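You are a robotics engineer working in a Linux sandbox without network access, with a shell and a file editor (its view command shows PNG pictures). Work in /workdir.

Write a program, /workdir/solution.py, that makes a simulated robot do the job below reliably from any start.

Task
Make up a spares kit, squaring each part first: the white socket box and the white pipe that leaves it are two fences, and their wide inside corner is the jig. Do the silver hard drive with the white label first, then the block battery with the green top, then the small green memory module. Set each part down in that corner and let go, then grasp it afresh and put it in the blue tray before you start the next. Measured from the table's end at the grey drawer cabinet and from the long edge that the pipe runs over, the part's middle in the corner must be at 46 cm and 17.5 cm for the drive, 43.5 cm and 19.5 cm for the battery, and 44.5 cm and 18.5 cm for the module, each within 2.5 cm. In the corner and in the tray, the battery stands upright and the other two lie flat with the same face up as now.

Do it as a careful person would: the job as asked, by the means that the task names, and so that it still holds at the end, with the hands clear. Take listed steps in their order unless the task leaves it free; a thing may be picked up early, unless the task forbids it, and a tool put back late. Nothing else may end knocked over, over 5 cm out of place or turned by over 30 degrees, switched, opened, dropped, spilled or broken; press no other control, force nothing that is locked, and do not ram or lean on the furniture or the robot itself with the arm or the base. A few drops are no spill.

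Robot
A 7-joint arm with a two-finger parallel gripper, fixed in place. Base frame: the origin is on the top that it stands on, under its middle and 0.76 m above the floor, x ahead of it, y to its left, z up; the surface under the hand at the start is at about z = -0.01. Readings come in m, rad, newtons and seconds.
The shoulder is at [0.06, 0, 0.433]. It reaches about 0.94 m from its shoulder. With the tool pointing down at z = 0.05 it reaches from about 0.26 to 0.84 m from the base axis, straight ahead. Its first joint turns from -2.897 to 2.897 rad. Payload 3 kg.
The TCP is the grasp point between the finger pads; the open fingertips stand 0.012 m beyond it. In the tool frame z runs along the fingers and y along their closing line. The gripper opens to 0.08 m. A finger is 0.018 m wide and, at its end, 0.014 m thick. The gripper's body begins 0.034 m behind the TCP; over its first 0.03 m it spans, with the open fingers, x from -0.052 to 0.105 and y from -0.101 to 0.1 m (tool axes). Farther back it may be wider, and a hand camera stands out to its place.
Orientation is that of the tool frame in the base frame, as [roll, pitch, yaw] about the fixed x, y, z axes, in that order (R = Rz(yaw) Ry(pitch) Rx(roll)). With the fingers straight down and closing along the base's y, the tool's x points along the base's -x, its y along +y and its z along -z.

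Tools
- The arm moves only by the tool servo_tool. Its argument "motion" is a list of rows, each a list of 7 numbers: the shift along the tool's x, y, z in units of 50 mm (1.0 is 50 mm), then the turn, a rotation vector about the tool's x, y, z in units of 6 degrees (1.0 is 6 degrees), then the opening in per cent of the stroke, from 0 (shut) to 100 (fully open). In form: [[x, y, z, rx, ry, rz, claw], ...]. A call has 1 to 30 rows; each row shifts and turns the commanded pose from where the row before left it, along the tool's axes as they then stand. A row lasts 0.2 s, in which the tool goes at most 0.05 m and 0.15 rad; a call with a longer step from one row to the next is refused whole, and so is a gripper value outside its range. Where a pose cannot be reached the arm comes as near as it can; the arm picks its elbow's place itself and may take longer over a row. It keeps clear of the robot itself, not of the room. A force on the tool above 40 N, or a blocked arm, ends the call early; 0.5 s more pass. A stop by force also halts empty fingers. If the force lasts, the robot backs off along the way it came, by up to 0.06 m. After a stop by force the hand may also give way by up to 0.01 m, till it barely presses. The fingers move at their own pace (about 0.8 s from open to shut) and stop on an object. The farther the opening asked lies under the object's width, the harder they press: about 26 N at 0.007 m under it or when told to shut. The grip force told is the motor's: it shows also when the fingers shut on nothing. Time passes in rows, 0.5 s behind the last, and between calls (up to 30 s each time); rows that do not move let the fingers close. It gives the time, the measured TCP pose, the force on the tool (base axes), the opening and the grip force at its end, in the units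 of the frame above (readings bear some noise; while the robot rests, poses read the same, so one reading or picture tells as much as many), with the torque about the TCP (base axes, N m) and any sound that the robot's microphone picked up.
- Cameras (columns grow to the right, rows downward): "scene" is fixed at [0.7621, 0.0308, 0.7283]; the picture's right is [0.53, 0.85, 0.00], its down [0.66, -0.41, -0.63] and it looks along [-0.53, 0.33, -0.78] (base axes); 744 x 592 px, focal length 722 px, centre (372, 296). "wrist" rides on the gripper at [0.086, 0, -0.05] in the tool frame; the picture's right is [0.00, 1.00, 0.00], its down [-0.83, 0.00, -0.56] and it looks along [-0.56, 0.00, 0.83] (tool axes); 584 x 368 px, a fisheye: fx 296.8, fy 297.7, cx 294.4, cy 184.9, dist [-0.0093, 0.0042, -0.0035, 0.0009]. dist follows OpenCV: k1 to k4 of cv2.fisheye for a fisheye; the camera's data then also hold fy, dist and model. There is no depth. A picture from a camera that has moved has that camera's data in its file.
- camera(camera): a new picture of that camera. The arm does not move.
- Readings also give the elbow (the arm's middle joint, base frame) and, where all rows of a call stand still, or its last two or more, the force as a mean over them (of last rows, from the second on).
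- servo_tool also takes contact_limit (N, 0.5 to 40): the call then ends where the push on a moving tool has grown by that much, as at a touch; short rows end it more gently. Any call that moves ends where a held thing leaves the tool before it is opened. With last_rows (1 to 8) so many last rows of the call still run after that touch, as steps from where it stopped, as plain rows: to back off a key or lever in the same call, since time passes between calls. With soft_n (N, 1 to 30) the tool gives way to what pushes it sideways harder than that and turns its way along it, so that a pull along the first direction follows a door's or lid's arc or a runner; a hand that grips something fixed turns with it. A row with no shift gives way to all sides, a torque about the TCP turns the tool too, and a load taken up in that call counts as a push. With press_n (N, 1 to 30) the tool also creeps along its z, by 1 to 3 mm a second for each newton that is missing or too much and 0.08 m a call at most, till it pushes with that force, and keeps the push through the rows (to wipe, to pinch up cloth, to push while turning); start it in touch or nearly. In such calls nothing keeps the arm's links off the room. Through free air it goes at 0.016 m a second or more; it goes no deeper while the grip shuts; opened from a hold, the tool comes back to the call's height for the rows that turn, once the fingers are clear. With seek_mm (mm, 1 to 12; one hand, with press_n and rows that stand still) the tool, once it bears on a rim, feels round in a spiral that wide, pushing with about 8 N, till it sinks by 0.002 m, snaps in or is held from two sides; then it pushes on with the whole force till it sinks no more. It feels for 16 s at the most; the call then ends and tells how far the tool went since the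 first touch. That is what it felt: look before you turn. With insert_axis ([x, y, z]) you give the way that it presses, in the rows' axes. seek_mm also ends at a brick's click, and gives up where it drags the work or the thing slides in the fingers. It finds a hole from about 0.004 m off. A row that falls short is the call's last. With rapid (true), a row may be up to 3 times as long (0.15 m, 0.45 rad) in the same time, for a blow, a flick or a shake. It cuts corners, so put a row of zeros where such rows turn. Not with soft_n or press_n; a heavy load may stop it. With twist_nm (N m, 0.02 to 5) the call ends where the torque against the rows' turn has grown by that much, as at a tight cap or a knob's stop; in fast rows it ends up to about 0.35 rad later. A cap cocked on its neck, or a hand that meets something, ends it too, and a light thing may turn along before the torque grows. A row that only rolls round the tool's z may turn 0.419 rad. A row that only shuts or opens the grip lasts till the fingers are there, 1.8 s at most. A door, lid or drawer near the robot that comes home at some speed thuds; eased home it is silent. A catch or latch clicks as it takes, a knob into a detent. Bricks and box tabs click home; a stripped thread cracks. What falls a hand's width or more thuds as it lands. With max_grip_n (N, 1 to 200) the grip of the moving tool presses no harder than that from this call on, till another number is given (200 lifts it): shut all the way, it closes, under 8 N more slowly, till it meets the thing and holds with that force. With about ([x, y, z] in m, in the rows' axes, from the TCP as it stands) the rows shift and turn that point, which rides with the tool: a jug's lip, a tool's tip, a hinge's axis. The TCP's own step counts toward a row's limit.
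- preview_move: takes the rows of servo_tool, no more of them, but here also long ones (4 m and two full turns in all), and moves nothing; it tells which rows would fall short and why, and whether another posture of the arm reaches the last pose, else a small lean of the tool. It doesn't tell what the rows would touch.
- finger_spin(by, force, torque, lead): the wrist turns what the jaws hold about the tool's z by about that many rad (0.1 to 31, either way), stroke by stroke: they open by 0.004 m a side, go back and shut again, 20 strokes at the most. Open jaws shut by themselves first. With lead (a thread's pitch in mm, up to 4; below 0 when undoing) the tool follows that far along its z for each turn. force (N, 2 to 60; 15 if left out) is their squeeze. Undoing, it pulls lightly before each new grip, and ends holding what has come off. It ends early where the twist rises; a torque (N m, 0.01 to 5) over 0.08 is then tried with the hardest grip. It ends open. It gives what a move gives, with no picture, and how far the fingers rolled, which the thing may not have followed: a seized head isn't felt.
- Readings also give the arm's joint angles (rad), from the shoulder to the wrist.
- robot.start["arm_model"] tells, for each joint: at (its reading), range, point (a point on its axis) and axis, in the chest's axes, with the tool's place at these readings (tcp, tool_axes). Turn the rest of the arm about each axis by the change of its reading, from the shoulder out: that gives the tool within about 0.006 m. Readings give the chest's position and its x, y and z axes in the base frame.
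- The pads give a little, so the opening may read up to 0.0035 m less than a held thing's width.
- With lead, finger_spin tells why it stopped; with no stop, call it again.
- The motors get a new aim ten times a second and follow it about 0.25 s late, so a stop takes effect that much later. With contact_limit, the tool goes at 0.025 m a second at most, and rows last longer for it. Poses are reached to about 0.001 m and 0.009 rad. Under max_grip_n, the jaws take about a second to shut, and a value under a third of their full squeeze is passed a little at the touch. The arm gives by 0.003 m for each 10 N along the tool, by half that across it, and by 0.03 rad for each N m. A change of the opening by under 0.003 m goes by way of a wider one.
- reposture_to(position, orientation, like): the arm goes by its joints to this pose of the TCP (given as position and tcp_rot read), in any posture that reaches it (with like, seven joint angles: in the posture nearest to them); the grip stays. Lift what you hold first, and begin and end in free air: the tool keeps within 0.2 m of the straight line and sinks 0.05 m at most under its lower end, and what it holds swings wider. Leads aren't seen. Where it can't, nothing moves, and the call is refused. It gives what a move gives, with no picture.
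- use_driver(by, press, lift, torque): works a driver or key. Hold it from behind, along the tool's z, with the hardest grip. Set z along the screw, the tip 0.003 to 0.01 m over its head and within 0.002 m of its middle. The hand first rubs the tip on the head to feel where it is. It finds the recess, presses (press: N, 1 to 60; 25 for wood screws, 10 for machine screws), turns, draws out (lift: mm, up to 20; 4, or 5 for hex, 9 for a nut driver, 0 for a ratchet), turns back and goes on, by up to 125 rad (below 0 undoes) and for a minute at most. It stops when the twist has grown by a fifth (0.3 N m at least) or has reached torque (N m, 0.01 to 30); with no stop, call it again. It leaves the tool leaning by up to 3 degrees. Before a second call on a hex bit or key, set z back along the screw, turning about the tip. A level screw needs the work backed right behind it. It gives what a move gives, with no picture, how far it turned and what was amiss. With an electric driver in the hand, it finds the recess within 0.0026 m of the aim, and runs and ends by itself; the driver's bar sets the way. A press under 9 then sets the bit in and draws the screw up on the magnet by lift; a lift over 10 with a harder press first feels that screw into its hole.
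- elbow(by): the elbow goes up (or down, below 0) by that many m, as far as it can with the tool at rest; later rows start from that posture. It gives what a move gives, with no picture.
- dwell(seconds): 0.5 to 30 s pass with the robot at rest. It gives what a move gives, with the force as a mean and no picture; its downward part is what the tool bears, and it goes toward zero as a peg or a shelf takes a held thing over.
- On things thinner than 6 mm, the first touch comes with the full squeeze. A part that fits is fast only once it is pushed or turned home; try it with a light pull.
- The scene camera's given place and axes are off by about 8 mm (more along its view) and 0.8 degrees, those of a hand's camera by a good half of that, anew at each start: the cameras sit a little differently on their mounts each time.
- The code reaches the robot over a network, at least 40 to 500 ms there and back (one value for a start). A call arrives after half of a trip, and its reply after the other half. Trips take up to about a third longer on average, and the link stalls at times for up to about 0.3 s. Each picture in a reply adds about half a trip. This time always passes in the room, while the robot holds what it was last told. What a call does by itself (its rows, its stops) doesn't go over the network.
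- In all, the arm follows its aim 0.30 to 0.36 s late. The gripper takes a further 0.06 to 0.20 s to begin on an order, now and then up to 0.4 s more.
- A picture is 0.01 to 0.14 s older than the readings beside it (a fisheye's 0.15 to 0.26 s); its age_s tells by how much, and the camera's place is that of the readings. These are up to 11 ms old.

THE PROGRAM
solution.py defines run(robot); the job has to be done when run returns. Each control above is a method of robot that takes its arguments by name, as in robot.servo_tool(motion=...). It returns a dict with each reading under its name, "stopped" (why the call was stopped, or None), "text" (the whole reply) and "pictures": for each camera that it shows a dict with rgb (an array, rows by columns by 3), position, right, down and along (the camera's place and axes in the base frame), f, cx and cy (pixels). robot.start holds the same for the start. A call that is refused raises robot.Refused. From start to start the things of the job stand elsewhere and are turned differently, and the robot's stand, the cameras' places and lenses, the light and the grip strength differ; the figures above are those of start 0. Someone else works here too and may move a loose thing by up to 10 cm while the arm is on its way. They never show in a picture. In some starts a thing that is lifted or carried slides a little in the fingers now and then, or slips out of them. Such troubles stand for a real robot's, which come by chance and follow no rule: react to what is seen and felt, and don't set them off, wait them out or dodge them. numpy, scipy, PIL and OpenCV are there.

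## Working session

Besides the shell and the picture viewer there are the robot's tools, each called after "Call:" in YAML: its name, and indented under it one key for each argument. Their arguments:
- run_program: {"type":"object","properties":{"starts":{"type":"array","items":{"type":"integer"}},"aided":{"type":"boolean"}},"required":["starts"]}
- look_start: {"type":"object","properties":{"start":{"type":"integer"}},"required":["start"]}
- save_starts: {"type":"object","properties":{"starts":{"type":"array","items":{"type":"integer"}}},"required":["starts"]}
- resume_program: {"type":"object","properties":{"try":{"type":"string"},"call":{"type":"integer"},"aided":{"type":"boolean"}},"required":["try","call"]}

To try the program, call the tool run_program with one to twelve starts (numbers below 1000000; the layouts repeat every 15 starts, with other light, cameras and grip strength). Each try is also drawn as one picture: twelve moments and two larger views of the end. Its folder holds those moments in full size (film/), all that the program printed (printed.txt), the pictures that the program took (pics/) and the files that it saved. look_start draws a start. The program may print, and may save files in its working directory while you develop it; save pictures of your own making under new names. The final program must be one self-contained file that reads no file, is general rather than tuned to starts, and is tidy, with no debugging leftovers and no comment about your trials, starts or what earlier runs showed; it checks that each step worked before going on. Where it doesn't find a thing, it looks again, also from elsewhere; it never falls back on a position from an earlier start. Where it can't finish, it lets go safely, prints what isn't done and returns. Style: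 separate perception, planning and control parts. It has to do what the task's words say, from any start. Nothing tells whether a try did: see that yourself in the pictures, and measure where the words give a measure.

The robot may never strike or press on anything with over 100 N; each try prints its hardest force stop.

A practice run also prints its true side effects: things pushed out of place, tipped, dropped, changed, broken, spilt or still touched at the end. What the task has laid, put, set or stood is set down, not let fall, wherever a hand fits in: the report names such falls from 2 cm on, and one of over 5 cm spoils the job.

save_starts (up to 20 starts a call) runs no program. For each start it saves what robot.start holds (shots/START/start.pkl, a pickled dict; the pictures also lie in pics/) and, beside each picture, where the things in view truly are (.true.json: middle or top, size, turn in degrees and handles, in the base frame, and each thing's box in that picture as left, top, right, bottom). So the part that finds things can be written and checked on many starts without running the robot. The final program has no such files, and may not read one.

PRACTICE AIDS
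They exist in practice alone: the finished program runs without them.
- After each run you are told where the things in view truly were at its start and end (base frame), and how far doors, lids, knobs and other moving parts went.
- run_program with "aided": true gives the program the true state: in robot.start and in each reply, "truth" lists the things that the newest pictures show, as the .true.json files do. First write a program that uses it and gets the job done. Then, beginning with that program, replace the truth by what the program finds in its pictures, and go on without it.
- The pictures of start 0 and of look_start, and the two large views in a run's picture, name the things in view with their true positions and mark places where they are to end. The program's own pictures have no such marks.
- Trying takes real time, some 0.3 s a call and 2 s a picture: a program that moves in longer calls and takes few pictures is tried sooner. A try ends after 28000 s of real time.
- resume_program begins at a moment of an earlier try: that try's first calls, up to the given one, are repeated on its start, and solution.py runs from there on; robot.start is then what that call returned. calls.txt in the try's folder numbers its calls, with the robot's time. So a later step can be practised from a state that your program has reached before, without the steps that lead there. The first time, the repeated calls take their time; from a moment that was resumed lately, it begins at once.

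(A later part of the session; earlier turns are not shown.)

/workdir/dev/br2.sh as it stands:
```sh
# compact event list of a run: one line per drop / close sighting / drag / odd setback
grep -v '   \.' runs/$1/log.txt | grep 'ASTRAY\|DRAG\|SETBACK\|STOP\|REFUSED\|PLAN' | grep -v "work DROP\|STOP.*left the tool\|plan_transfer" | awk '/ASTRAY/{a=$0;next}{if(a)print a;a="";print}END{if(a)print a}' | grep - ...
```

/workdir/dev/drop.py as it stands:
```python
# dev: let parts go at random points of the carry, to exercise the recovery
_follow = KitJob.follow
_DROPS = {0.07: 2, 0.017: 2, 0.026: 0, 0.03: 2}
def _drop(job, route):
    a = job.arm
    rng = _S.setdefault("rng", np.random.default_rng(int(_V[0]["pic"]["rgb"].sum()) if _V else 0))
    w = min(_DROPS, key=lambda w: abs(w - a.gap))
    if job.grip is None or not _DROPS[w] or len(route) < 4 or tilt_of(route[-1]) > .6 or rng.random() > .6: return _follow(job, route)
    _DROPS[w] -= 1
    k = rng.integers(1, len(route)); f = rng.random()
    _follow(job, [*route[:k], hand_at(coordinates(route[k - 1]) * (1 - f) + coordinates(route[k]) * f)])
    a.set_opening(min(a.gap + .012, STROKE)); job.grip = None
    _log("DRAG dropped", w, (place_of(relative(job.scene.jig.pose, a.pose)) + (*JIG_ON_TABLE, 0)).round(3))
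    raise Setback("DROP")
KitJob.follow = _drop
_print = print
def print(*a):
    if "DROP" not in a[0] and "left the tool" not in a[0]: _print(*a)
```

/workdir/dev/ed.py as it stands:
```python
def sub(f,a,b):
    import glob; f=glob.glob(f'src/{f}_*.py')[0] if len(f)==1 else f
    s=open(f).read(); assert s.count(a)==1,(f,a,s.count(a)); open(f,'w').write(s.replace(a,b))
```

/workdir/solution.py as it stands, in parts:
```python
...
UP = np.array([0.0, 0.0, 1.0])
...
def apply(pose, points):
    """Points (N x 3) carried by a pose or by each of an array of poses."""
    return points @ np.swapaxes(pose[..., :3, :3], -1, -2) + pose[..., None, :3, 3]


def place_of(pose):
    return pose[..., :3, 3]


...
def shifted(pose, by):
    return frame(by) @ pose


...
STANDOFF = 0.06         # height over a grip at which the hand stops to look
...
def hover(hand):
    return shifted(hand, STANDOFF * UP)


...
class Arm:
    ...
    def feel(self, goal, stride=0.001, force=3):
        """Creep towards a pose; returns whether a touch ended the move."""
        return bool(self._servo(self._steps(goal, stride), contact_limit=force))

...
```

```bash
cd /workdir && ls -d */ && ls runs 2>/dev/null | tail -12; d=$(ls -d */022_start17* | head -1); echo $d; grep -n -A6 -B6 "c678\]" $d/log.txt | cut -c1-260; d=$(ls -d */022_start39* | head -1); grep -n -A6 -B5 "c209\]" $d/log.txt | cut -c1-260
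```

```text
dev/
pics/
runs/
shots/
src/
src_v1/
start0/
021_start34
021_start35
021_start36
021_start38
022_start17
022_start25
022_start26
022_start27
022_start28
022_start29
022_start37
022_start39
runs/022_start17
853-[1273 c673]    . route [56. 58. 58. 73. 73. 73.]
854-[1276 c674]    . servo_tool 3  [0.3704, 0.4944, 0.0568] F [0.2, 0.7, -0.5] gap 0.0167 q [ 0.99  0.8   0.02  1.98 -0.04  0.36 -2.12] 
855-[1278 c675]    . reposture_to 0  [0.3147, 0.5183, 0.0576] F [-0.3, -0.2, -1.0] gap 0.0167 q [ 1.13  0.78 -0.02  2.01  0.04  0.35 -1.81] 
856-[1279 c676]    . reposture_to 0  [0.2588, 0.5409, 0.0579] F [-0.8, 0.7, 0.3] gap 0.0067 q [ 1.22  0.78 -0.    2.02  0.01  0.34 -1.42] 
857-[1279 c676] SETBACK in work the fingers do not hold the part by its sides
858-[1281 c677]    . dwell 0  [0.2588, 0.5409, 0.0578] F [0.4, 0.9, 0.1] gap 0.0058 q [ 1.22  0.78 -0.    2.02  0.01  0.34 -1.41] 
859:[1282 c678]    . servo_tool 30 3 [0.2586, 0.5408, 0.0578] F [0.7, 1.5, 0.3] gap 0.0058 q [ 1.22  0.78 -0.    2.02  0.01  0.34 -1.41] stopped in row 3: the force on the tool changed by as much a
860-[1284 c679]    . servo_tool 3  [0.2589, 0.5402, 0.0576] F [-0.9, -0.4, 0.3] gap 0.016 q [ 1.22  0.78 -0.    2.02  0.01  0.34 -1.41] 
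861-[1286 c680]    . servo_tool 7  [0.2588, 0.5409, 0.1188] F [0.2, -0.2, 0.1] gap 0.016 q [ 1.21  0.63  0.01  2.08 -0.01  0.43 -1.4 ] 
862-[1288 c681]    . servo_tool 3  [0.2589, 0.541, 0.119] F [0.1, -0.6, -0.1] gap 0.0797 q [ 1.21  0.63  0.01  2.08 -0.01  0.43 -1.4 ] 
863-[1288 c681]    . route [119. 215. 311.]
864-[1291 c682]    . reposture_to 0  [0.2719, 0.4834, 0.2148] F [-0.4, 0.1, 0.0] gap 0.0797 q [ 1.16  0.3  -0.01  2.31  0.    0.53 -0.06] 
865-[1294 c683]    . reposture_to 0  [0.2846, 0.4264, 0.3103] F [0.3, -0.6, 1.0] gap 0.0797 q [ 1.14 -0.02 -0.05  2.44 -0.    0.72  1.27] 
259-[469 c205]    . servo_tool 3  [0.3801, 0.4215, 0.0462] F [-0.4, 0.4, -0.7] gap 0.0166 q [ 0.89  0.75  0.02  2.17 -0.06  0.23 -1.41] 
260-[470 c206]    . reposture_to 0  [0.4282, 0.3754, 0.0484] F [-0.9, 0.6, -0.1] gap 0.0174 q [ 0.79  0.74  0.    2.19 -0.01  0.22 -1.57] 
261-[472 c207]    . reposture_to 0  [0.4476, 0.3568, 0.0484] F [0.0, -0.1, -0.2] gap 0.0063 q [ 0.74  0.74  0.    2.18 -0.02  0.22 -1.61] 
262-[472 c207] SETBACK in work the fingers do not hold the part by its sides
263-[473 c208]    . dwell 0  [0.4475, 0.357, 0.0483] F [-0.3, -0.4, -0.6] gap 0.0063 q [ 0.74  0.74  0.    2.18 -0.02  0.22 -1.61] 
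264:[475 c209]    . servo_tool 30 3 [0.4476, 0.357, 0.0481] F [1.1, 0.4, 0.8] gap 0.0063 q [ 0.74  0.74  0.    2.18 -0.02  0.22 -1.61] stopped in row 3: the force on the tool changed by as much a
265-[477 c210]    . servo_tool 3  [0.4476, 0.357, 0.0481] F [0.2, -0.5, 0.4] gap 0.0161 q [ 0.74  0.74  0.    2.18 -0.02  0.22 -1.61] 
266-[479 c211]    . servo_tool 7  [0.4473, 0.3568, 0.1086] F [-0.1, -1.1, 0.5] gap 0.0161 q [ 0.72  0.57  0.02  2.26 -0.03  0.31 -1.6 ] 
267-[482 c212]    . servo_tool 3  [0.4475, 0.3569, 0.1086] F [0.1, -0.4, 0.6] gap 0.0799 q [ 0.72  0.57  0.02  2.26 -0.03  0.31 -1.6 ] 
268-[482 c212]    . route [109. 205. 301.]
269-[483 c213]    . servo_tool 1  [0.4475, 0.3569, 0.1086] F [-0.3, 0.2, 1.0] gap 0.0799 q [ 0.72  0.57  0.02  2.25 -0.03  0.33 -1.6 ] 
270-[486 c214]    . reposture_to 0  [0.3517, 0.35, 0.2046] F [0.2, -0.1, -0.1] gap 0.0799 q [ 0.92  0.18 -0.04  2.55  0.01  0.42 -0.19] 
```

```bash
cd /workdir && grep -h "STOP" runs/02[12]*/log.txt | sed 's/^\[[^]]*\]//; s/row [0-9]*/row N/' | sort | uniq -c | cut -c1-300; for r in 022_start25 022_start29; do grep -n -B4 -A5 "left the tool" runs/$r/log.txt | cut -c1-220 | head -40; done; sed -n 845,853p runs/022_start17/log.txt | cut -c1-200
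```

```text
      1  STOP stopped in row N: the force on the tool passed its limit at 40 N (the readings are from after the stop); the commanded pose is now the measured one
     13  STOP stopped in row N: the held thing left the tool; the commanded pose is now the measured one
     22  STOP the held thing left the tool; the commanded pose is now the measured one
75-[120 c56]    . servo_tool 18 3 [0.4432, 0.4194, 0.0027] F [0.5, 0.0, 0.8] gap 0.0799 q [ 0.84  0.92 -0.    1.96 -0.    0.26 -0.08] stopped in row 17: the force on the tool changed by as much 
76-[122 c57]    . servo_tool 3  [0.4435, 0.4195, 0.0027] F [-0.4, 0.5, 0.2] gap 0.0699 q [ 0.83  0.92  0.    1.96 -0.    0.26 -0.08] 
77-[124 c58]    . servo_tool 3  [0.4436, 0.4195, 0.0026] F [-0.7, -0.4, 0.7] gap 0.069 q [ 0.83  0.92 -0.    1.96 -0.    0.26 -0.08] 
78-[124 c58]    . route [58. 59. 59. 59. 58.]
79:[128 c59]    . servo_tool 4  [0.4433, 0.4196, 0.058] F [0.3, -0.4, -0.1] gap 0.0001 q [ 0.83  0.77  0.    2.04 -0.    0.33 -0.08] stopped in row 4: the held thing left the tool; the commande
80:[128 c59] STOP stopped in row 4: the held thing left the tool; the commanded pose is now the measured one
81:[128 c59] SETBACK in work stopped in row 4: the held thing left the tool; the commanded pose is now the measured one
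82-[129 c60]    . dwell 0  [0.4433, 0.4196, 0.0579] F [-0.8, 0.6, -0.7] gap 0.0001 q [ 0.83  0.77  0.    2.04 -0.    0.33 -0.08] 
83-[133 c61]    . servo_tool 13 20 [0.443, 0.4196, 0.1183] F [0.1, -0.6, -0.6] gap 0.0001 q [ 0.83  0.62  0.    2.11 -0.01  0.42 -0.07] 
84-[135 c62]    . servo_tool 3  [0.443, 0.4196, 0.1182] F [0.0, 0.5, -0.5] gap 0.0794 q [ 0.83  0.62  0.    2.11 -0.01  0.42 -0.07] 
85-[135 c62]    . route [118. 209. 300.]
86-[137 c63]    . reposture_to 0  [0.3998, 0.3851, 0.2091] F [-0.3, 0.2, 0.6] gap 0.0794 q [ 0.83  0.29  0.02  2.35 -0.02  0.5   0.62] 
--
417-[668 c324]    . reposture_to 0  [0.4969, 0.317, 0.0589] F [-0.5, 0.0, -1.4] gap 0.0695 q [ 0.59  0.72  0.03  2.15 -0.08  0.27 -1.69] 
418-[670 c325]    . reposture_to 0  [0.4545, 0.3729, 0.0212] F [-1.2, 0.5, 0.2] gap 0.06 q [ 0.75  0.83  0.    2.09 -0.02  0.22 -1.61] 
419-[670 c325] SETBACK in work the fingers do not hold the part by its sides
420-[671 c326]    . dwell 0  [0.4545, 0.3727, 0.021] F [1.3, 0.0, -0.4] gap 0.0 q [ 0.75  0.83  0.    2.09 -0.02  0.22 -1.61] 
421:[672 c327]    . servo_tool 13 20 [0.4546, 0.3727, 0.021] F [0.0, 0.6, -0.2] gap 0.0 q [ 0.75  0.83  0.    2.09 -0.02  0.22 -1.61] stopped in row 1: the held thing left the tool; the commande
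422:[672 c327] STOP stopped in row 1: the held thing left the tool; the commanded pose is now the measured one
423-[674 c328]    . servo_tool 3  [0.4546, 0.3727, 0.0209] F [-0.2, 0.2, 0.5] gap 0.0797 q [ 0.75  0.83  0.    2.09 -0.02  0.22 -1.61] 
424-[674 c328]    . route [ 62.  62. 164. 300.]
425-[677 c329]    . servo_tool 3  [0.4542, 0.3734, 0.0625] F [0.0, 0.0, -0.2] gap 0.0797 q [ 0.74  0.72  0.01  2.14 -0.03  0.27 -1.6 ] 
426-[678 c330]    . reposture_to 0  [0.4225, 0.3627, 0.0625] F [0.5, -0.1, 0.8] gap 0.0797 q [ 0.77  0.68  0.01  2.25 -0.04  0.21 -1.57] 
427-[681 c331]    . reposture_to 0  [0.4067, 0.3579, 0.1643] F [-0.5, -0.6, 0.0] gap 0.0797 q [ 0.8   0.37  0.    2.39  0.    0.38 -0.17] 
--
507-[818 c396]    . servo_tool 3  [0.6673, 0.4118, 0.0024] F [-0.2, -0.2, 0.0] gap 0.0696 q [ 0.56  1.3   0.04  1.1  -0.06  0.74 -1.72] 
508-[819 c397]    . servo_tool 3  [0.6673, 0.4118, 0.0024] F [-0.1, -0.4, -0.1] gap 0.069 q [ 0.56  1.3   0.04  1.1  -0.06  0.74 -1.72] 
509-[819 c397]    . route [58. 59. 59. 59. 21. 37. 37. 37.]
510-[823 c398]    . servo_tool 4  [0.6673, 0.4119, 0.0577] F [-0.4, -0.5, -0.6] gap 0.069 q [ 0.56  1.15  0.05  1.23 -0.07  0.76 -1.72] 
511:[826 c399]    . reposture_to 0  [0.6109, 0.3802, 0.0595] F [-0.4, -1.0, -0.1] gap 0.0001 q [ 0.57  0.96  0.03  1.62 -0.05  0.56 -1.72] the held thing left the tool; the commanded pose is now the 
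512:[826 c399] STOP the held thing left the tool; the commanded pose is now the measured one
513:[826 c399] SETBACK in work the held thing left the tool; the commanded pose is now the measured one
514-[827 c400]    . dwell 0  [0.6109, 0.3802, 0.0594] F [-0.2, -0.5, 0.5] gap 0.0001 q [ 0.57  0.96  0.03  1.62 -0.05  0.56 -1.72] 
515-[831 c401]    . servo_tool 13 20 [0.6105, 0.3797, 0.119] F [-0.4, -0.1, 0.1] gap 0.0001 q [ 0.56  0.82  0.04  1.69 -0.06  0.63 -1.72] 
516-[833 c402]    . servo_tool 3  [0.6105, 0.3798, 0.1191] F [-1.0, -1.1, -0.9] gap 0.0796 q [ 0.56  0.82  0.04  1.69 -0.06  0.63 -1.72] 
517-[833 c402]    . route [119. 210. 300.]
518-[836 c403]    . reposture_to 0  [0.5008, 0.3665, 0.2094] F [0.2, -0.6, -0.5] gap 0.0796 q [ 0.7   0.41 -0.01  2.14  0.01  0.59 -0.27] 
--
878-[1420 c685]    . servo_tool 15 3 [0.6272, 0.4117, 0.0106] F [0.4, -0.4, 0.1] gap 0.0276 q [ 0.59  1.16  0.05  1.36 -0.08  0.62 -1.68] 
879-[1423 c686]    . servo_tool 3  [0.6272, 0.4116, 0.0105] F [0.1, -0.3, 0.2] gap 0.0171 q [ 0.59  1.16  0.05  1.36 -0.08  0.62 -1.68] 
323-[451 c252]    . reposture_to 0  [0.5185, -0.1395, 0.059] F [0.0, -0.5, -0.4] gap 0.0691 q [-0.3   0.65  0.    2.35 -0.01  0.14 -1.86] 
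324-[452 c253]    . reposture_to 0  [0.5275, -0.0679, 0.0193] F [0.1, 0.1, -0.1] gap 0.0597 q [-0.14  0.76  0.    2.32  0.01  0.06 -1.73] 
325-[452 c253] SETBACK in work the fingers do not hold the part by its sides
326-[454 c254]    . dwell 0  [0.5268, -0.0678, 0.0186] F [0.6, 0.5, -1.3] gap 0.0 q [-0.14  0.76  0.    2.32  0.01  0.06 -1.73] 
327:[454 c255]    . servo_tool 13 20 [0.5268, -0.0678, 0.0187] F [0.7, 0.6, -0.4] gap 0.0 q [-0.14  0.76  0.    2.32  0.    0.06 -1.73] stopped in row 1: the held thing left the tool; the commande
328:[454 c255] STOP stopped in row 1: the held thing left the tool; the commanded pose is now the measured one
329-[456 c256]    . servo_tool 3  [0.5269, -0.0678, 0.0186] F [0.1, -0.5, -0.1] gap 0.0802 q [-0.14  0.76  0.    2.32  0.    0.06 -1.73] 
330-[456 c256]    . route [ 68. 138. 159. 300.]
331-[459 c257]    . servo_tool 4  [0.5271, -0.068, 0.0678] F [0.0, -0.1, 0.5] gap 0.0802 q [-0.15  0.61  0.    2.39 -0.    0.14 -1.72] 
332-[462 c258]    . reposture_to 0  [0.5144, -0.0482, 0.1379] F [-0.1, 0.1, -0.1] gap 0.0802 q [-0.09  0.38 -0.01  2.51  0.01  0.24 -0.26] 
333-[464 c259]    . reposture_to 0  [0.5012, -0.0293, 0.1598] F [0.3, -0.5, 0.1] gap 0.0802 q [-0.03  0.29 -0.03  2.57  0.02  0.28  1.19] 
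[1255 c666]    . dwell 0  [0.3714, 0.4954, 0.0844] F [1.2, 0.3, 0.5] gap 0.0792 q [ 1.    0.73  0.    2.02 -0.    0.39 -2.14] 
[1255 c667] LOOK pic130 battery45 [0.37  0.495 0.   ] y1 t0 q0.90 err [ 0.4 -1. ] 1d tilt 0 m0.68 moved 0.5
[1257 c668]    . servo_tool 1  [0.3699, 0.4948, 0.0843] F [0.2, 1.0, -0.2] gap 0.0272 q [ 1.01  0.73  0.    2.02 -0.01  0.4  -2.14] 
[1259 c669]    . servo_tool 5 3 [0.3706, 0.4945, 0.0659] F [0.2, 0.6, -0.5] gap 0.0272 q [ 1.    0.78  0.01  2.   -0.01  0.38 -2.13] 
[1266 c670]    . servo_tool 30 3 [0.3705, 0.4952, 0.0356] F [-0.9, -0.5, -0.1] gap 0.0272 q [ 1.    0.85  0.01  1.95 -0.02  0.34 -2.13] 
[1269 c671]    . servo_tool 15 3 [0.3711, 0.4957, 0.0211] F [0.5, -0.5, 0.5] gap 0.0272 q [ 1.    0.89  0.01  1.92 -0.03  0.32 -2.12] 
[1272 c672]    . servo_tool 3  [0.3711, 0.4956, 0.0209] F [0.0, -0.3, 0.0] gap 0.0174 q [ 1.    0.89  0.01  1.93 -0.03  0.32 -2.12] 
[1273 c673]    . servo_tool 3  [0.3711, 0.4956, 0.0209] F [-0.1, 0.5, -0.2] gap 0.0167 q [ 1.    0.89  0.01  1.93 -0.03  0.32 -2.12] 
[1273 c673]    . route [56. 58. 58. 73. 73. 73.]
```

```bash
cd /workdir && python3 - <<'E'
import sys; sys.path.insert(0,'dev')
from ed import sub
sub('e','''            arm.feel(hover(arm.pose), stride=0.005, force=20)
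''','''            for rise in (0.002, STANDOFF):      # the notice of a loss may end the first move
                arm.feel(shifted(arm.pose, rise * UP), stride=0.005, force=20)
''')
E
awk 'length>100{print FILENAME":"FNR": "length}' src/*.py
cat src/*.py dev/debug.py dev/drop.py > solution.py; python3 -c "import solution"; python3 -m pyflakes --version 2>/dev/null
```

```text
src/b_perception.py:35: 101
src/d_control.py:38: 102
src/e_job.py:118: 101
```

```bash
cd /workdir && python3 - <<'E'
import sys; sys.path.insert(0,'dev')
from ed import sub
sub('b','''    small, bright = (cv2.morphologyEx(x, cv2.MORPH_TOPHAT, np.ones((13, 13))) for x in (pale, least))
''','''    small, bright = (cv2.morphologyEx(layer, cv2.MORPH_TOPHAT, np.ones((13, 13)))
                     for layer in (pale, least))
''')
sub('d','''        shifts = Rotation.from_rotvec(np.outer(np.arange(count), -turn / count)).apply(place_of(move))
''','''        undone = Rotation.from_rotvec(np.outer(np.arange(count), -turn / count))
        shifts = undone.apply(place_of(move))
''')
sub('e','''        focus = (centre, place_of(scene.jig.pose), place_of(scene.tray.pose))[self.setbacks // 2 % 3]
''','''        foci = centre, place_of(scene.jig.pose), place_of(scene.tray.pose)
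        focus = foci[self.setbacks // 2 % 3]
''')
E
awk 'length>100{print FILENAME":"FNR": "length}' src/*.py
cat src/*.py dev/debug.py dev/drop.py > solution.py; python3 -c "import solution" && echo ok
```

```text
ok
```

Call:
run_program:
  starts: [40,41,42,43,44,47]
  aided: true

```text
start 40: the program ran to its end; ended at 1400 s after 771 calls; force stops 0; side effects: none; picture: runs/023_start40/film.png
truly, at the start (base frame, m): spare hard drive middle [0.444, 0.419, -0.006], turned -127.0 degrees; orange work table top [0.787, 0.942, -0.01], turned -135.0 degrees; blue parts tray top [0.304, 0.516, -0.007], turned -132.0 degrees; block battery middle [0.426, 0.262, 0.014], turned -42.0 degrees; spare memory module middle [0.356, 0.335, -0.008], turned -147.0 degrees; dusting brush middle [0.18, 0.358, -0.006], turned -51.0 degrees; blue parts tray middle [0.304, 0.516, -0.001], turned -132.0 degrees; block battery middle [0.396, 0.212, 0.014], turned -150.0 degrees; socket box switch middle [0.552, 0.445, 0.035], turned to 12.0 degrees (shut -12.0, open 12.0); flux cleaner bottle trigger middle [0.458, 0.078, 0.17], turned to -0.0 degrees (shut 0.0, open 20.0); flux cleaner bottle middle [0.445, 0.106, 0.102], turned 115.0 degrees
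truly, at the end (base frame, m): spare hard drive middle [0.325, 0.541, -0.003], turned -42.0 degrees; blue parts tray top [0.304, 0.517, -0.007], turned -132.0 degrees; block battery middle [0.237, 0.503, 0.018], turned -42.0 degrees; spare memory module middle [0.286, 0.462, -0.005], turned 48.0 degrees; socket box switch middle [0.552, 0.445, 0.035], turned to 12.0 degrees (shut -12.0, open 12.0); blue parts tray middle [0.304, 0.517, -0.001], turned -132.0 degrees; block battery middle [0.396, 0.212, 0.014], turned -150.0 degrees; dusting brush middle [0.18, 0.358, -0.006], turned -51.0 degrees; flux cleaner bottle trigger middle [0.458, 0.078, 0.17], turned to -0.0 degrees (shut 0.0, open 20.0); foam wiping pad middle [0.61, 0.268, 0.002]; flux cleaner bottle middle [0.445, 0.106, 0.102], turned 115.0 degrees; insulating tape middle [0.544, 0.205, 0.0], turned -135.0 degrees; hair dryer plug middle [0.7, 0.594, 0.039], turned -135.0 degrees
truly, parts that move: socket box switch turns from -12 (shut) to 12 (open) degrees: 12 at the start, 12 to 12 on the way, 12 at the end; flux cleaner bottle trigger turns from 0 (shut) to 20 (open) degrees: -0 at the start, -0 to -0 on the way, -0 at the end
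Setback: the jig is not in clear sight
The kit is complete: all three parts were squared and are in the tray.

start 41: the program ran to its end; ended at 1169 s after 624 calls; force stops 0; side effects: none; picture: runs/023_start41/film.png
truly, at the start (base frame, m): spare hard drive middle [0.32, 0.405, 0.004], turned 8.0 degrees; blue parts tray top [0.309, 0.22, 0.003], turned 3.0 degrees; block battery middle [0.361, 0.51, 0.024], turned 128.0 degrees; spare memory module middle [0.492, 0.398, 0.002], turned -12.0 degrees; blue parts tray middle [0.309, 0.22, 0.009], turned 3.0 degrees; socket box switch middle [0.145, 0.476, 0.045], turned to 12.0 degrees (shut -12.0, open 12.0); dusting brush middle [0.508, 0.244, 0.004], turned 84.0 degrees; block battery middle [0.459, 0.5, 0.024], turned -15.0 degrees; flux cleaner bottle middle [0.46, 0.64, 0.112], turned -110.0 degrees; flux cleaner bottle trigger middle [0.47, 0.669, 0.18], turned to -0.0 degrees (shut 0.0, open 20.0); insulating tape middle [0.32, 0.64, 0.01], turned 0.0 degrees; foam wiping pad middle [0.225, 0.64, 0.012]; hair dryer plug middle [-0.065, 0.475, 0.049], turned 0.0 degrees
truly, at the end (base frame, m): spare hard drive middle [0.276, 0.217, 0.008], turned 93.0 degrees; orange work table top [-0.373, 0.29, 0.0], turned 0.0 degrees; blue parts tray top [0.309, 0.22, 0.003], turned 3.0 degrees; block battery middle [0.366, 0.182, 0.028], turned 93.0 degrees; spare memory module middle [0.354, 0.242, 0.006], turned 3.0 degrees; block battery middle [0.459, 0.5, 0.024], turned -15.0 degrees; flux cleaner bottle middle [0.46, 0.64, 0.112], turned -110.0 degrees; socket box switch middle [0.145, 0.476, 0.045], turned to 12.0 degrees (shut -12.0, open 12.0); dusting brush middle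 [0.508, 0.244, 0.004], turned 84.0 degrees; blue parts tray middle [0.309, 0.22, 0.009], turned 3.0 degrees; insulating tape middle [0.32, 0.64, 0.01], turned 0.0 degrees; foam wiping pad middle [0.225, 0.64, 0.012]
truly, parts that move: socket box switch turns from -12 (shut) to 12 (open) degrees: 12 at the start, 12 to 12 on the way, 12 at the end; flux cleaner bottle trigger turns from 0 (shut) to 20 (open) degrees: -0 at the start, -0 to -0 on the way, -0 at the end; top spares cabinet drawer slides from 0 (shut) to 355 (open) mm: 0 at the start, 0 to 0 on the way, 0 at the end; second spares cabinet drawer slides from 0 (shut) to 355 (open) mm: 0 at the start, 0 to 0 on the way, 0 at the end
The kit is complete: all three parts were squared and are in the tray.

start 42: the program ran to its end; ended at 2162 s after 1206 calls; force stops 0; side effects: spare memory tipped; picture: runs/023_start42/film.png
truly, at the start (base frame, m): spare hard drive middle [0.521, 0.076, -0.006], turned -172.0 degrees; orange work table top [1.173, 0.11, -0.01], turned 180.0 degrees; blue parts tray top [0.53, 0.209, -0.007], turned -177.0 degrees; block battery middle [0.489, -0.136, 0.014], turned 62.0 degrees; spare memory module middle [0.432, 0.02, -0.008], turned 168.0 degrees; socket box switch middle [0.655, -0.076, 0.035], turned to 12.0 degrees (shut -12.0, open 12.0); blue parts tray middle [0.53, 0.209, -0.001], turned -177.0 degrees; block battery middle [0.38, -0.071, 0.014], turned 165.0 degrees; dusting brush middle [0.331, 0.185, -0.006], turned -96.0 degrees; flux cleaner bottle trigger middle [0.329, -0.269, 0.17], turned to -0.0 degrees (shut 0.0, open 20.0); flux cleaner bottle middle [0.34, -0.24, 0.102], turned 70.0 degrees; foam wiping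 pad middle [0.575, -0.24, 0.002]; insulating tape middle [0.48, -0.24, 0.0], turned 180.0 degrees; hair dryer plug middle [0.865, -0.075, 0.039], turned 180.0 degrees
truly, at the end (base frame, m): spare hard drive middle [0.563, 0.211, -0.002], turned 93.0 degrees; orange work table top [1.173, 0.11, -0.01], turned 180.0 degrees; blue parts tray top [0.53, 0.209, -0.007], turned -177.0 degrees; block battery middle [0.472, 0.247, 0.018], turned -87.0 degrees; spare memory module middle [0.502, 0.203, -0.004], turned 3.0 degrees; socket box switch middle [0.655, -0.076, 0.035], turned to 12.0 degrees (shut -12.0, open 12.0); blue parts tray middle [0.53, 0.209, -0.001], turned -177.0 degrees; block battery middle [0.38, -0.071, 0.014], turned 165.0 degrees; dusting brush middle [0.331, 0.185, -0.006], turned -96.0 degrees; hair dryer plug middle [0.865, -0.075, 0.039], turned 180.0 degrees; flux cleaner bottle trigger middle [0.329, -0.269, 0.17], turned to -0.0 degrees (shut 0.0, open 20.0); foam wiping pad middle [0.575, -0.24, 0.002]; flux cleaner bottle middle [0.34, -0.24, 0.102], turned 70.0 degrees; insulating tape middle [0.48, -0.24, 0.0], turned 180.0 degrees
truly, parts that move: socket box switch turns from -12 (shut) to 12 (open) degrees: 12 at the start, 12 to 12 on the way, 12 at the end; flux cleaner bottle trigger turns from 0 (shut) to 20 (open) degrees: -0 at the start, -0 to -0 on the way, -0 at the end
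Setback: the fingers do not hold the part by its sides
The kit is complete: all three parts were squared and are in the tray.

start 43: the program ran to its end; ended at 1098 s after 592 calls; force stops 0; side effects: none; picture: runs/023_start43/film.png
truly, at the start (base frame, m): spare hard drive middle [0.4, 0.38, -0.006], turned -127.0 degrees; orange work table top [0.751, 0.907, -0.01], turned -135.0 degrees; blue parts tray top [0.266, 0.484, -0.007], turned -132.0 degrees; block battery middle [0.385, 0.279, 0.014], turned 110.0 degrees; spare memory module middle [0.266, 0.246, -0.008], turned -147.0 degrees; socket box switch middle [0.517, 0.41, 0.035], turned to 12.0 degrees (shut -12.0, open 12.0); blue parts tray middle [0.266, 0.484, -0.001], turned -132.0 degrees; block battery middle [0.358, 0.18, 0.014], turned -150.0 degrees; dusting brush middle [0.142, 0.326, -0.006], turned -51.0 degrees; flux cleaner bottle middle [0.41, 0.071, 0.102], turned 115.0 degrees; insulating tape middle [0.509, 0.17, 0.0], turned -135.0 degrees; flux cleaner bottle trigger middle [0.423, 0.043, 0.17], turned to -0.0 degrees (shut 0.0, open 20.0); foam wiping pad middle [0.576, 0.237, 0.002]; hair dryer plug middle [0.665, 0.559, 0.039], turned -135.0 degrees
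truly, at the end (base frame, m): spare hard drive middle [0.289, 0.512, -0.002], turned -41.0 degrees; blue parts tray top [0.266, 0.483, -0.007], turned -132.0 degrees; block battery middle [0.197, 0.47, 0.018], turned 138.0 degrees; spare memory module middle [0.251, 0.433, -0.004], turned 48.0 degrees; socket box switch middle [0.517, 0.41, 0.035], turned to 12.0 degrees (shut -12.0, open 12.0); blue parts tray middle [0.266, 0.483, -0.001], turned -132.0 degrees; block battery middle [0.358, 0.18, 0.014], turned -150.0 degrees; dusting brush middle [0.142, 0.326, -0.006], turned -51.0 degrees; flux cleaner bottle trigger middle [0.423, 0.043, 0.17], turned to -0.0 degrees (shut 0.0, open 20.0); foam wiping pad middle [0.576, 0.237, 0.002]; flux cleaner bottle middle [0.41, 0.071, 0.102], turned 115.0 degrees; hair dryer plug middle [0.665, 0.559, 0.039], turned -135.0 degrees; insulating tape middle [0.509, 0.17, 0.0], turned -135.0 degrees
truly, parts that move: socket box switch turns from -12 (shut) to 12 (open) degrees: 12 at the start, 12 to 12 on the way, 12 at the end; flux cleaner bottle trigger turns from 0 (shut) to 20 (open) degrees: -0 at the start, -0 to -0 on the way, -0 at the end
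The kit is complete: all three parts were squared and are in the tray.

start 44: the program ran to its end; ended at 1293 s after 746 calls; force stops 1, the hardest at 40 N; side effects: none; picture: runs/023_start44/film.png
truly, at the start (base frame, m): spare hard drive middle [0.613, 0.045, -0.006], turned -172.0 degrees; blue parts tray top [0.53, 0.219, -0.007], turned -177.0 degrees; block battery middle [0.438, -0.081, 0.014], turned -104.0 degrees; spare memory module middle [0.429, 0.062, -0.008], turned 168.0 degrees; flux cleaner bottle trigger middle [0.329, -0.269, 0.17], turned to -0.0 degrees (shut 0.0, open 20.0); flux cleaner bottle middle [0.34, -0.24, 0.102], turned 70.0 degrees; insulating tape middle [0.48, -0.24, 0.0], turned 180.0 degrees; foam wiping pad middle [0.575, -0.24, 0.002]; block battery middle [0.38, -0.061, 0.014], turned 165.0 degrees; socket box switch middle [0.655, -0.076, 0.035], turned to 12.0 degrees (shut -12.0, open 12.0)
truly, at the end (base frame, m): spare hard drive middle [0.563, 0.222, -0.002], turned 93.0 degrees; blue parts tray top [0.53, 0.219, -0.007], turned -177.0 degrees; block battery middle [0.477, 0.177, 0.018], turned 93.0 degrees; spare memory module middle [0.482, 0.236, -0.004], turned 3.0 degrees; socket box switch middle [0.655, -0.076, 0.035], turned to 12.0 degrees (shut -12.0, open 12.0); blue parts tray middle [0.53, 0.219, -0.001], turned -177.0 degrees; block battery middle [0.38, -0.061, 0.014], turned 165.0 degrees; dusting brush middle [0.331, 0.195, -0.006], turned -96.0 degrees; hair dryer plug middle [0.865, -0.075, 0.039], turned 180.0 degrees; flux cleaner bottle trigger middle [0.329, -0.269, 0.17], turned to -0.0 degrees (shut 0.0, open 20.0); foam wiping pad middle [0.575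, -0.24, 0.002]; flux cleaner bottle middle [0.34, -0.24, 0.102], turned 70.0 degrees; insulating tape middle [0.48, -0.24, 0.0], turned 180.0 degrees
truly, parts that move: flux cleaner bottle trigger turns from 0 (shut) to 20 (open) degrees: -0 at the start, -0 to -0 on the way, -0 at the end; socket box switch turns from -12 (shut) to 12 (open) degrees: 12 at the start, 12 to 12 on the way, 12 at the end
The kit is complete: all three parts were squared and are in the tray.

start 47: the program ran to its end; ended at 1166 s after 568 calls; force stops 0; side effects: none; picture: runs/023_start47/film.png
truly, at the start (base frame, m): spare hard drive middle [0.278, 0.377, 0.004], turned 8.0 degrees; orange work table top [-0.372, 0.29, 0.0], turned 0.0 degrees; blue parts tray top [0.27, 0.189, 0.003], turned 3.0 degrees; block battery middle [0.37, 0.496, 0.024], turned 0.0 degrees; spare memory module middle [0.495, 0.402, 0.002], turned -12.0 degrees; hair dryer plug middle [-0.065, 0.475, 0.049], turned 0.0 degrees; socket box switch middle [0.145, 0.476, 0.045], turned to 12.0 degrees (shut -12.0, open 12.0); hair dryer cord middle [-0.108, 0.226, 0.006]; network plug middle [-0.134, 0.586, 0.005], turned -47.0 degrees; network plug middle [-0.163, 0.573, 0.005], turned -17.0 degrees; slim disc drive middle [-0.294, 0.38, 0.027], turned -4.0 degrees; usb plug middle [-0.273, 0.541, 0.004], turned 178.0 degrees; three-pin plug middle [-0.265, 0.621, 0.02], turned 25.0 degrees; phone charger usb plug middle [-0.308, 0.575, 0.012], turned -179.0 degrees; tweezers leg middle [-0.372, 0.392, 0.024], turned to -0.0 degrees (shut 0.0, open 5.0); spare white lead middle [-0.32, 0.597, 0.016]
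truly, at the end (base frame, m): spare hard drive middle [0.278, 0.377, 0.004], turned 8.0 degrees; orange work table top [-0.372, 0.29, 0.0], turned 0.0 degrees; blue parts tray top [0.27, 0.189, 0.003], turned 3.0 degrees; block battery middle [0.37, 0.496, 0.024], turned 0.0 degrees; spare memory module middle [0.495, 0.402, 0.002], turned -12.0 degrees; block battery middle [0.42, 0.469, 0.024], turned -15.0 degrees; flux cleaner bottle middle [0.46, 0.64, 0.112], turned -110.0 degrees; flux cleaner bottle trigger middle [0.47, 0.669, 0.18], turned to -0.0 degrees (shut 0.0, open 20.0); dusting brush middle [0.469, 0.213, 0.004], turned 84.0 degrees; insulating tape middle [0.32, 0.64, 0.01], turned 0.0 degrees; blue parts tray middle [0.27, 0.189, 0.009], turned 3.0 degrees; socket box switch middle [0.145, 0.476, 0.045], turned to 12.0 degrees (shut -12.0, open 12.0); foam wiping pad middle [0.225, 0.64, 0.012]
truly, parts that move: socket box switch turns from -12 (shut) to 12 (open) degrees: 12 at the start, 12 to 12 on the way, 12 at the end; tweezers leg turns from 0 (shut) to 5 (open) degrees: -0 at the start, -0 to -0 on the way, -0 at the end; flux cleaner bottle trigger turns from 0 (shut) to 20 (open) degrees: -0 at the start, -0 to -0 on the way, -0 at the end; top spares cabinet drawer slides from 0 (shut) to 355 (open) mm: 0 at the start, 0 to 0 on the way, 0 at the end
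Setback: the hard drive is not in sight
Setback: the hard drive is not in sight
Setback: the hard drive is not in sight
Setback: the hard drive is not in sight
Not done: hard drive, battery, memory module
```

```bash
cd /workdir && grep -v "    \. " runs/023_start47/log.txt | cut -c1-170 | head -70; cat dev/show.py
```

```text
[28 c18] CAL [-27.    0.6   8. ] [  -7.   120.6 -171.7] 0.0
[28 c18] SCENE pic6 
        jig40 [0.117 0.505 0.   ] y-168 t0 q0.00 m0.00 
        tray18 [0.303 0.201 0.   ] y15 t0 q0.88 err [33.3 12.2] 12d tilt 0 m0.74 
        drive7 [0.271 0.387 0.   ] y20 t0 q0.99 err [-6.6  9.6] 12d tilt 0 m0.95 
        battery45 [0.337 0.522 0.   ] y10 t0 q0.79 err [-33.4  25.9] 10d tilt 0 m0.41 
        module2 [0.478 0.457 0.   ] y90 t0 q0.99 err [-16.9  54.5] 12d tilt 0 m0.81 
        battery45 [0.391 0.506 0.   ] y176 t0 q0.85 err [20.7  9.7] -4d tilt 0 m0.42 
        bottle230 [0.392 0.672 0.   ] y85 t0 q0.55 err [-68.3  32.5] 15d tilt 0 m0.29
[62 c30] CAL [-5.2 -1.6  7.7] [ -8.5  41.3 -60. ] 0.0002
[62 c30] SCENE pic9 
        jig40 [0.139 0.518 0.   ] y-176 t0 q0.00 m0.00 
        tray18 [0.281 0.192 0.   ] y7 t0 q0.82 m0.63 
        drive7 [0.275 0.38  0.   ] y12 t0 q0.89 err [-2.7  2.9] 4d tilt 0 m0.72 
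        module2 [0.489 0.421 0.   ] y82 t0 q0.89 err [-5.8 19.1] 4d tilt 0 m0.56 
        bottle230 [0.434 0.647 0.   ] y76 t0 q0.49 err [-26.5   6.5] 6d tilt 0 m0.23
[101 c49] SCENE pic14 
        jig40 [0.139 0.518 0.   ] y-176 t0 q0.00 m0.00 
        tray18 [0.288 0.184 0.   ] y7 t0 q0.91 err [17.7 -4.7] 4d tilt 0 m0.77 
        drive7 [0.281 0.373 0.   ] y12 t0 q0.96 err [ 3.4 -4.2] 4d tilt 0 m0.89 
        battery45 [0.364 0.498 0.   ] y3 t0 q0.79 err [-5.8  2.1] 3d tilt 0 m0.52 
        module2 [0.496 0.414 0.   ] y82 t0 q1.00 err [ 0.7 12.3] 4d tilt 0 m0.91 
        bottle230 [0.44  0.639 0.   ] y73 t0 q0.48 err [-20.2  -1.2] 3d tilt 0 m0.23 
        battery45 [0.416 0.475 0.   ] y169 t0 q0.77 err [-3.9  6.3] 4d tilt 0 m0.42
[101 c49] ASTRAY pic14 drive7 [0.281 0.373 0.   ] y12 t0 q0.96 err [ 3.4 -4.2] 4d tilt 0 m0.89
[138 c66] ASTRAY pic19 None None
[170 c83] ASTRAY pic24 None None
[170 c83] ASTRAY pic24 battery45 [0.364 0.498 0.   ] y3 t0 q0.79 err [-5.8  2.1] 3d tilt 0 m0.52
[220 c104] ASTRAY pic29 None None
[257 c122] ASTRAY pic34 None None
[257 c122] ASTRAY pic34 module2 [0.496 0.414 0.   ] y82 t0 q1.00 err [ 0.7 12.3] 4d tilt 0 m0.91
[294 c140] ASTRAY pic39 None None
[325 c156] ASTRAY pic44 None None
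[325 c156] SETBACK in work the hard drive is not in sight
[365 c177] SCENE pic49 
        jig40 [0.139 0.518 0.   ] y-176 t0 q0.00 m0.00 
        tray18 [0.289 0.183 0.   ] y7 t0 q0.98 m0.89 
        drive7 [0.282 0.371 0.   ] y12 t0 q0.99 err [ 4.4 -5.8] 4d tilt 0 m0.95 
        battery45 [0.365 0.497 0.   ] y4 t0 q0.83 err [-5.   0.7] 4d tilt 0 m0.59 
        module2 [0.497 0.413 0.   ] y82 t0 q0.97 err [ 1.5 10.6] 4d tilt 0 m0.86 
        bottle230 [0.442 0.637 0.   ] y72 t0 q0.46 err [-18.2  -3.3] 2d tilt 0 m0.20 
        battery45 [0.417 0.474 0.   ] y170 t0 q0.85 err [-3.   4.6] 5d tilt 0 m0.51
[365 c177] ASTRAY pic49 drive7 [0.282 0.371 0.   ] y-168 t0 q0.99 err [ 4.4 -5.8] 4d tilt 0 m0.95
[405 c196] ASTRAY pic54 None None
[440 c215] ASTRAY pic59 None None
[440 c215] ASTRAY pic59 battery45 [0.365 0.497 0.   ] y4 t0 q0.83 err [-5.   0.7] 4d tilt 0 m0.59
[493 c237] ASTRAY pic64 None None
[532 c255] ASTRAY pic69 None None
[532 c255] ASTRAY pic69 module2 [0.497 0.413 0.   ] y82 t0 q0.97 err [ 1.5 10.6] 4d tilt 0 m0.86
[571 c274] ASTRAY pic74 None None
[605 c292] ASTRAY pic79 None None
[605 c292] SETBACK in work the hard drive is not in sight
[650 c317] SCENE pic84 
        jig40 [0.139 0.518 0.   ] y-176 t0 q0.00 m0.00 
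        tray18 [0.294 0.198 0.   ] y8 t0 q0.91 m0.71 
        drive7 [0.287 0.387 0.   ] y12 t0 q0.99 err [ 8.9 10.5] 4d tilt 0 m0.96 
        battery45 [0.369 0.513 0.   ] y6 t0 q0.83 err [-0.8 16.8] 6d tilt 0 m0.42 
        module2 [0.501 0.429 0.   ] y82 t0 q1.00 err [ 6.1 26.8] 4d tilt 0 m0.71 
        bottle230 [0.446 0.654 0.   ] y74 t0 q0.75 err [-14.4  14. ] 4d tilt 0 m0.53 
        battery45 [0.421 0.49  0.   ] y169 t0 q0.86 err [ 0.9 20.8] 4d tilt 0 m0.43
[650 c317] ASTRAY pic84 drive7 [0.287 0.387 0.   ] y12 t0 q0.99 err [ 8.9 10.5] 4d tilt 0 m0.96
[690 c335] ASTRAY pic89 None None
[723 c353] ASTRAY pic94 None None
[723 c353] ASTRAY pic94 battery45 [0.369 0.513 0.   ] y6 t0 q0.82 err [-0.8 16.8] 6d tilt 0 m0.41
[779 c377] ASTRAY pic99 None None
[816 c395] ASTRAY pic104 None None
[816 c395] ASTRAY pic104 module2 [0.501 0.429 0.   ] y82 t0 q1.00 err [ 6.1 26.8] 4d tilt 0 m0.71
[852 c412] ASTRAY pic109 None None
[884 c429] ASTRAY pic114 None None
[884 c429] SETBACK in work the hard drive is not in sight
# show.py run i j k ... : pictures with true outlines
from lib import *
D,S=load(sys.argv[1]); ims=[]
for i in map(int,sys.argv[2:]):
    d=D[i]; im=np.ascontiguousarray(d['pic']['rgb'][:,:,::-1]); im=cv2.resize(im,(584,368)); cv2.putText(im,str(i),(5,20),0,.6,(0,255,255),2); ims.append(im)
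mont(ims,3 if len(ims)>4 else 2,1,'dev/m1.png')
```

```bash
cd /workdir && grep -v "    \. " runs/023_start40/log.txt | cut -c1-170 | head -24; sh dev/br2.sh 023_start42 150 | tail -60
```

```text
[23 c18] CAL [ 15.9   8.  -12.7] [ -1.2 -29.5  38.2] 0.0
[23 c18] SETBACK in work the jig is not in clear sight
[44 c33] REFUSED reposture_to [-0.153  0.396  0.433] [ 2.06 -0.29  0.    2.38  0.    1.05 -0.  ] it found no way there; nothing moved
[50 c37] REFUSED reposture_to [-0.3    0.269  0.433] [ 2.5  -0.29  0.    2.38  0.    1.05 -0.  ] it found no way there; nothing moved
[74 c55] CAL [ 10.7   6.2 -11.9] [ -3.5 -16.8  29.6] 0.0
[74 c55] SCENE pic16 
        jig40 [0.58  0.399 0.   ] y43 t0 q0.00 m0.00 
        tray18 [0.306 0.521 0.   ] y46 t0 q0.99 err [1.7 5.2] -2d tilt 0 m0.93 
        drive7 [0.442 0.419 0.   ] y50 t0 q0.95 err [-1.5 -0.2] -3d tilt 0 m0.81 
        battery45 [0.419 0.262 0.   ] y137 t0 q0.95 err [-7.4  0.4] -1d tilt 0 m0.74 
        module2 [0.351 0.338 0.   ] y121 t0 q0.88 err [-4.7  3. ] -2d tilt 0 m0.64 
        battery45 [0.386 0.214 0.   ] y26 t0 q0.82 err [-10.1   1.6] -4d tilt 0 m0.48 
        bottle230 [0.425 0.117 0.   ] y103 t0 q0.54 err [-19.6  10.9] -12d tilt 0 m0.28
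[100 c67] CAL [ 4.5  0.1 -3.3] [-3.8  4.8 -2.6] -0.0099
[100 c67] SCENE pic19 
        jig40 [ 0.582  0.405 -0.01 ] y45 t0 q0.00 m0.00 
        tray18 [ 0.303  0.516 -0.01 ] y48 t0 q0.99 m0.94 
        drive7 [ 0.444  0.419 -0.01 ] y53 t0 q0.93 err [-0.1  0.1] -0d tilt 0 m0.77 
        battery45 [ 0.426  0.262 -0.01 ] y138 t0 q0.96 err [ 0.1 -0.2] -0d tilt 0 m0.66 
        module2 [ 0.356  0.335 -0.01 ] y123 t0 q0.90 err [-0.1 -0.2] -0d tilt 0 m0.64 
        battery45 [ 0.395  0.213 -0.01 ] y23 t0 q0.76 err [-0.9  0.6] -7d tilt 0 m0.40 
        bottle230 [ 0.442  0.113 -0.01 ] y117 t0 q0.57 err [-3.4  6.8] 2d tilt 0 m0.32
[130 c85] SCENE pic24 
        jig40 [ 0.582  0.405 -0.01 ] y45 t0 q0.00 m0.00 
[110 c60] DRAG dropped 0.07 [0.279 0.385 0.046]
[171 c100] ASTRAY pic25 drive7 [ 0.529  0.044 -0.01 ] y14 t0 q0.86 err [-0.8  0.2] 0d tilt 0 m0.69
[198 c112] DRAG dropped 0.07 [0.29  0.343 0.055]
[258 c151] ASTRAY pic36 drive7 [ 0.54   0.003 -0.01 ] y22 t0 q0.86 err [-0.7 -0. ] -1d tilt 0 m0.69
[292 c167]  the fingers do not hold the part by its sides
[356 c206] ASTRAY pic47 drive7 [ 0.713 -0.179 -0.01 ] y90 t0 q0.95 err [-0.9 -0.1] -0d tilt 0 m0.73
[422 c240]  SLIP
[486 c280] ASTRAY pic60 drive7 [ 0.561  0.033 -0.01 ] y91 t0 q0.87 err [-0.6  0.1] 0d tilt 0 m0.71
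[556 c315]  SLIP
[620 c355] ASTRAY pic73 drive7 [ 0.56   0.007 -0.01 ] y91 t0 q0.89 err [-0.7 -0.2] 0d tilt 0 m0.74
[688 c390]  SLIP
[754 c430] ASTRAY pic86 drive7 [ 0.561 -0.105 -0.01 ] y91 t0 q0.88 err [-0.3  0.4] 0d tilt 0 m0.73
[754 c430] DRAG [ 0.5607 -0.1046  0.0094] [-0.04   0.056  0.   ]
[836 c475] ASTRAY pic97 drive7 [ 0.534 -0.065 -0.012] y91 t0 q0.97 err [-0.5 -0.1] -0d tilt 0 m0.91
[836 c475] PLAN w0.07 b0.005 off24 p0 c8.0 -> [ 0.7134 -0.1797 -0.0098] tilt 0
[905 c507]  SLIP
[967 c544] ASTRAY pic110 drive7 [ 0.689 -0.177 -0.01 ] y91 t0 q0.95 err [-0.1 -0.3] 0d tilt 0 m0.59
[967 c544] DRAG [ 0.6889 -0.1773  0.0094] [ 0.032 -0.008  0.   ]
[1048 c590] ASTRAY pic121 drive7 [ 0.704 -0.182 -0.01 ] y91 t0 q0.91 err [0.1 0.4] -0d tilt 0 m0.69
[1048 c590] PLAN w0.07 b0.007 off37 p20 c14.9 -> [ 0.7134 -0.1797 -0.0098] tilt 20
[1070 c600]   4: SLIP
[1132 c639] ASTRAY pic132 drive7 [ 0.703 -0.184 -0.01 ] y90 t0 q0.87 err [-0.6  0.5] 0d tilt 0 m0.64
[1132 c639] DRAG [ 0.7034 -0.1835  0.0094] [0.016 0.    0.   ]
[1214 c688] ASTRAY pic143 drive7 [ 0.713 -0.183 -0.01 ] y90 t0 q0.83 err [-0.8  0.6] -0d tilt 0 m0.57
[1272 c717]   4: SLIP
[1333 c755] ASTRAY pic156 drive7 [ 0.712 -0.18  -0.01 ] y90 t0 q0.83 err [-0.7  0. ] 0d tilt 0 m0.56
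[1517 c855] DRAG dropped 0.017 [0.303 0.316 0.061]
[1591 c894] ASTRAY pic178 battery45 [ 0.553 -0.023 -0.012] y90 t0 q0.85 err [-0.2  0.2] -0d tilt 0 m0.68
[1625 c907] DRAG dropped 0.017 [0.309 0.292 0.057]
[1700 c947] ASTRAY pic189 battery45 [ 0.559 -0.046 -0.012] y91 t0 q0.84 err [ 0.2 -0. ] 0d tilt 0 m0.66
[1867 c1031] DRAG dropped 0.03 [0.397 0.179 0.065]
[1931 c1070] ASTRAY pic209 module2 [ 0.688 -0.162 -0.01 ] y89 t0 q0.86 err [-0.1  0.2] 0d tilt 180 m0.47
[1931 c1070] PLAN w0.03 b0.002 off8 p0 c4.6 -> [ 0.6985 -0.1677 -0.0098] tilt 0
[1967 c1088] PLAN w0.03 b0.002 off8 p0 c2.5 -> [ 0.4792  0.1819 -0.0068] tilt 0
[1991 c1102] DRAG dropped 0.03 [0.323 0.23  0.066]
[2056 c1142] ASTRAY pic222 module2 [ 0.573 -0.102 -0.01 ] y92 t0 q0.85 err [-0.4 -0.1] 1d tilt 180 m0.46
[2056 c1142] PLAN w0.0676 b0.002 off0 p0 c4.3 -> [ 0.7085 -0.1597 -0.0098] tilt 0
[2095 c1163] PLAN w0.0676 b0.002 off-2 p8 c9.1 -> [ 0.5023  0.2034 -0.0068] tilt 8
```

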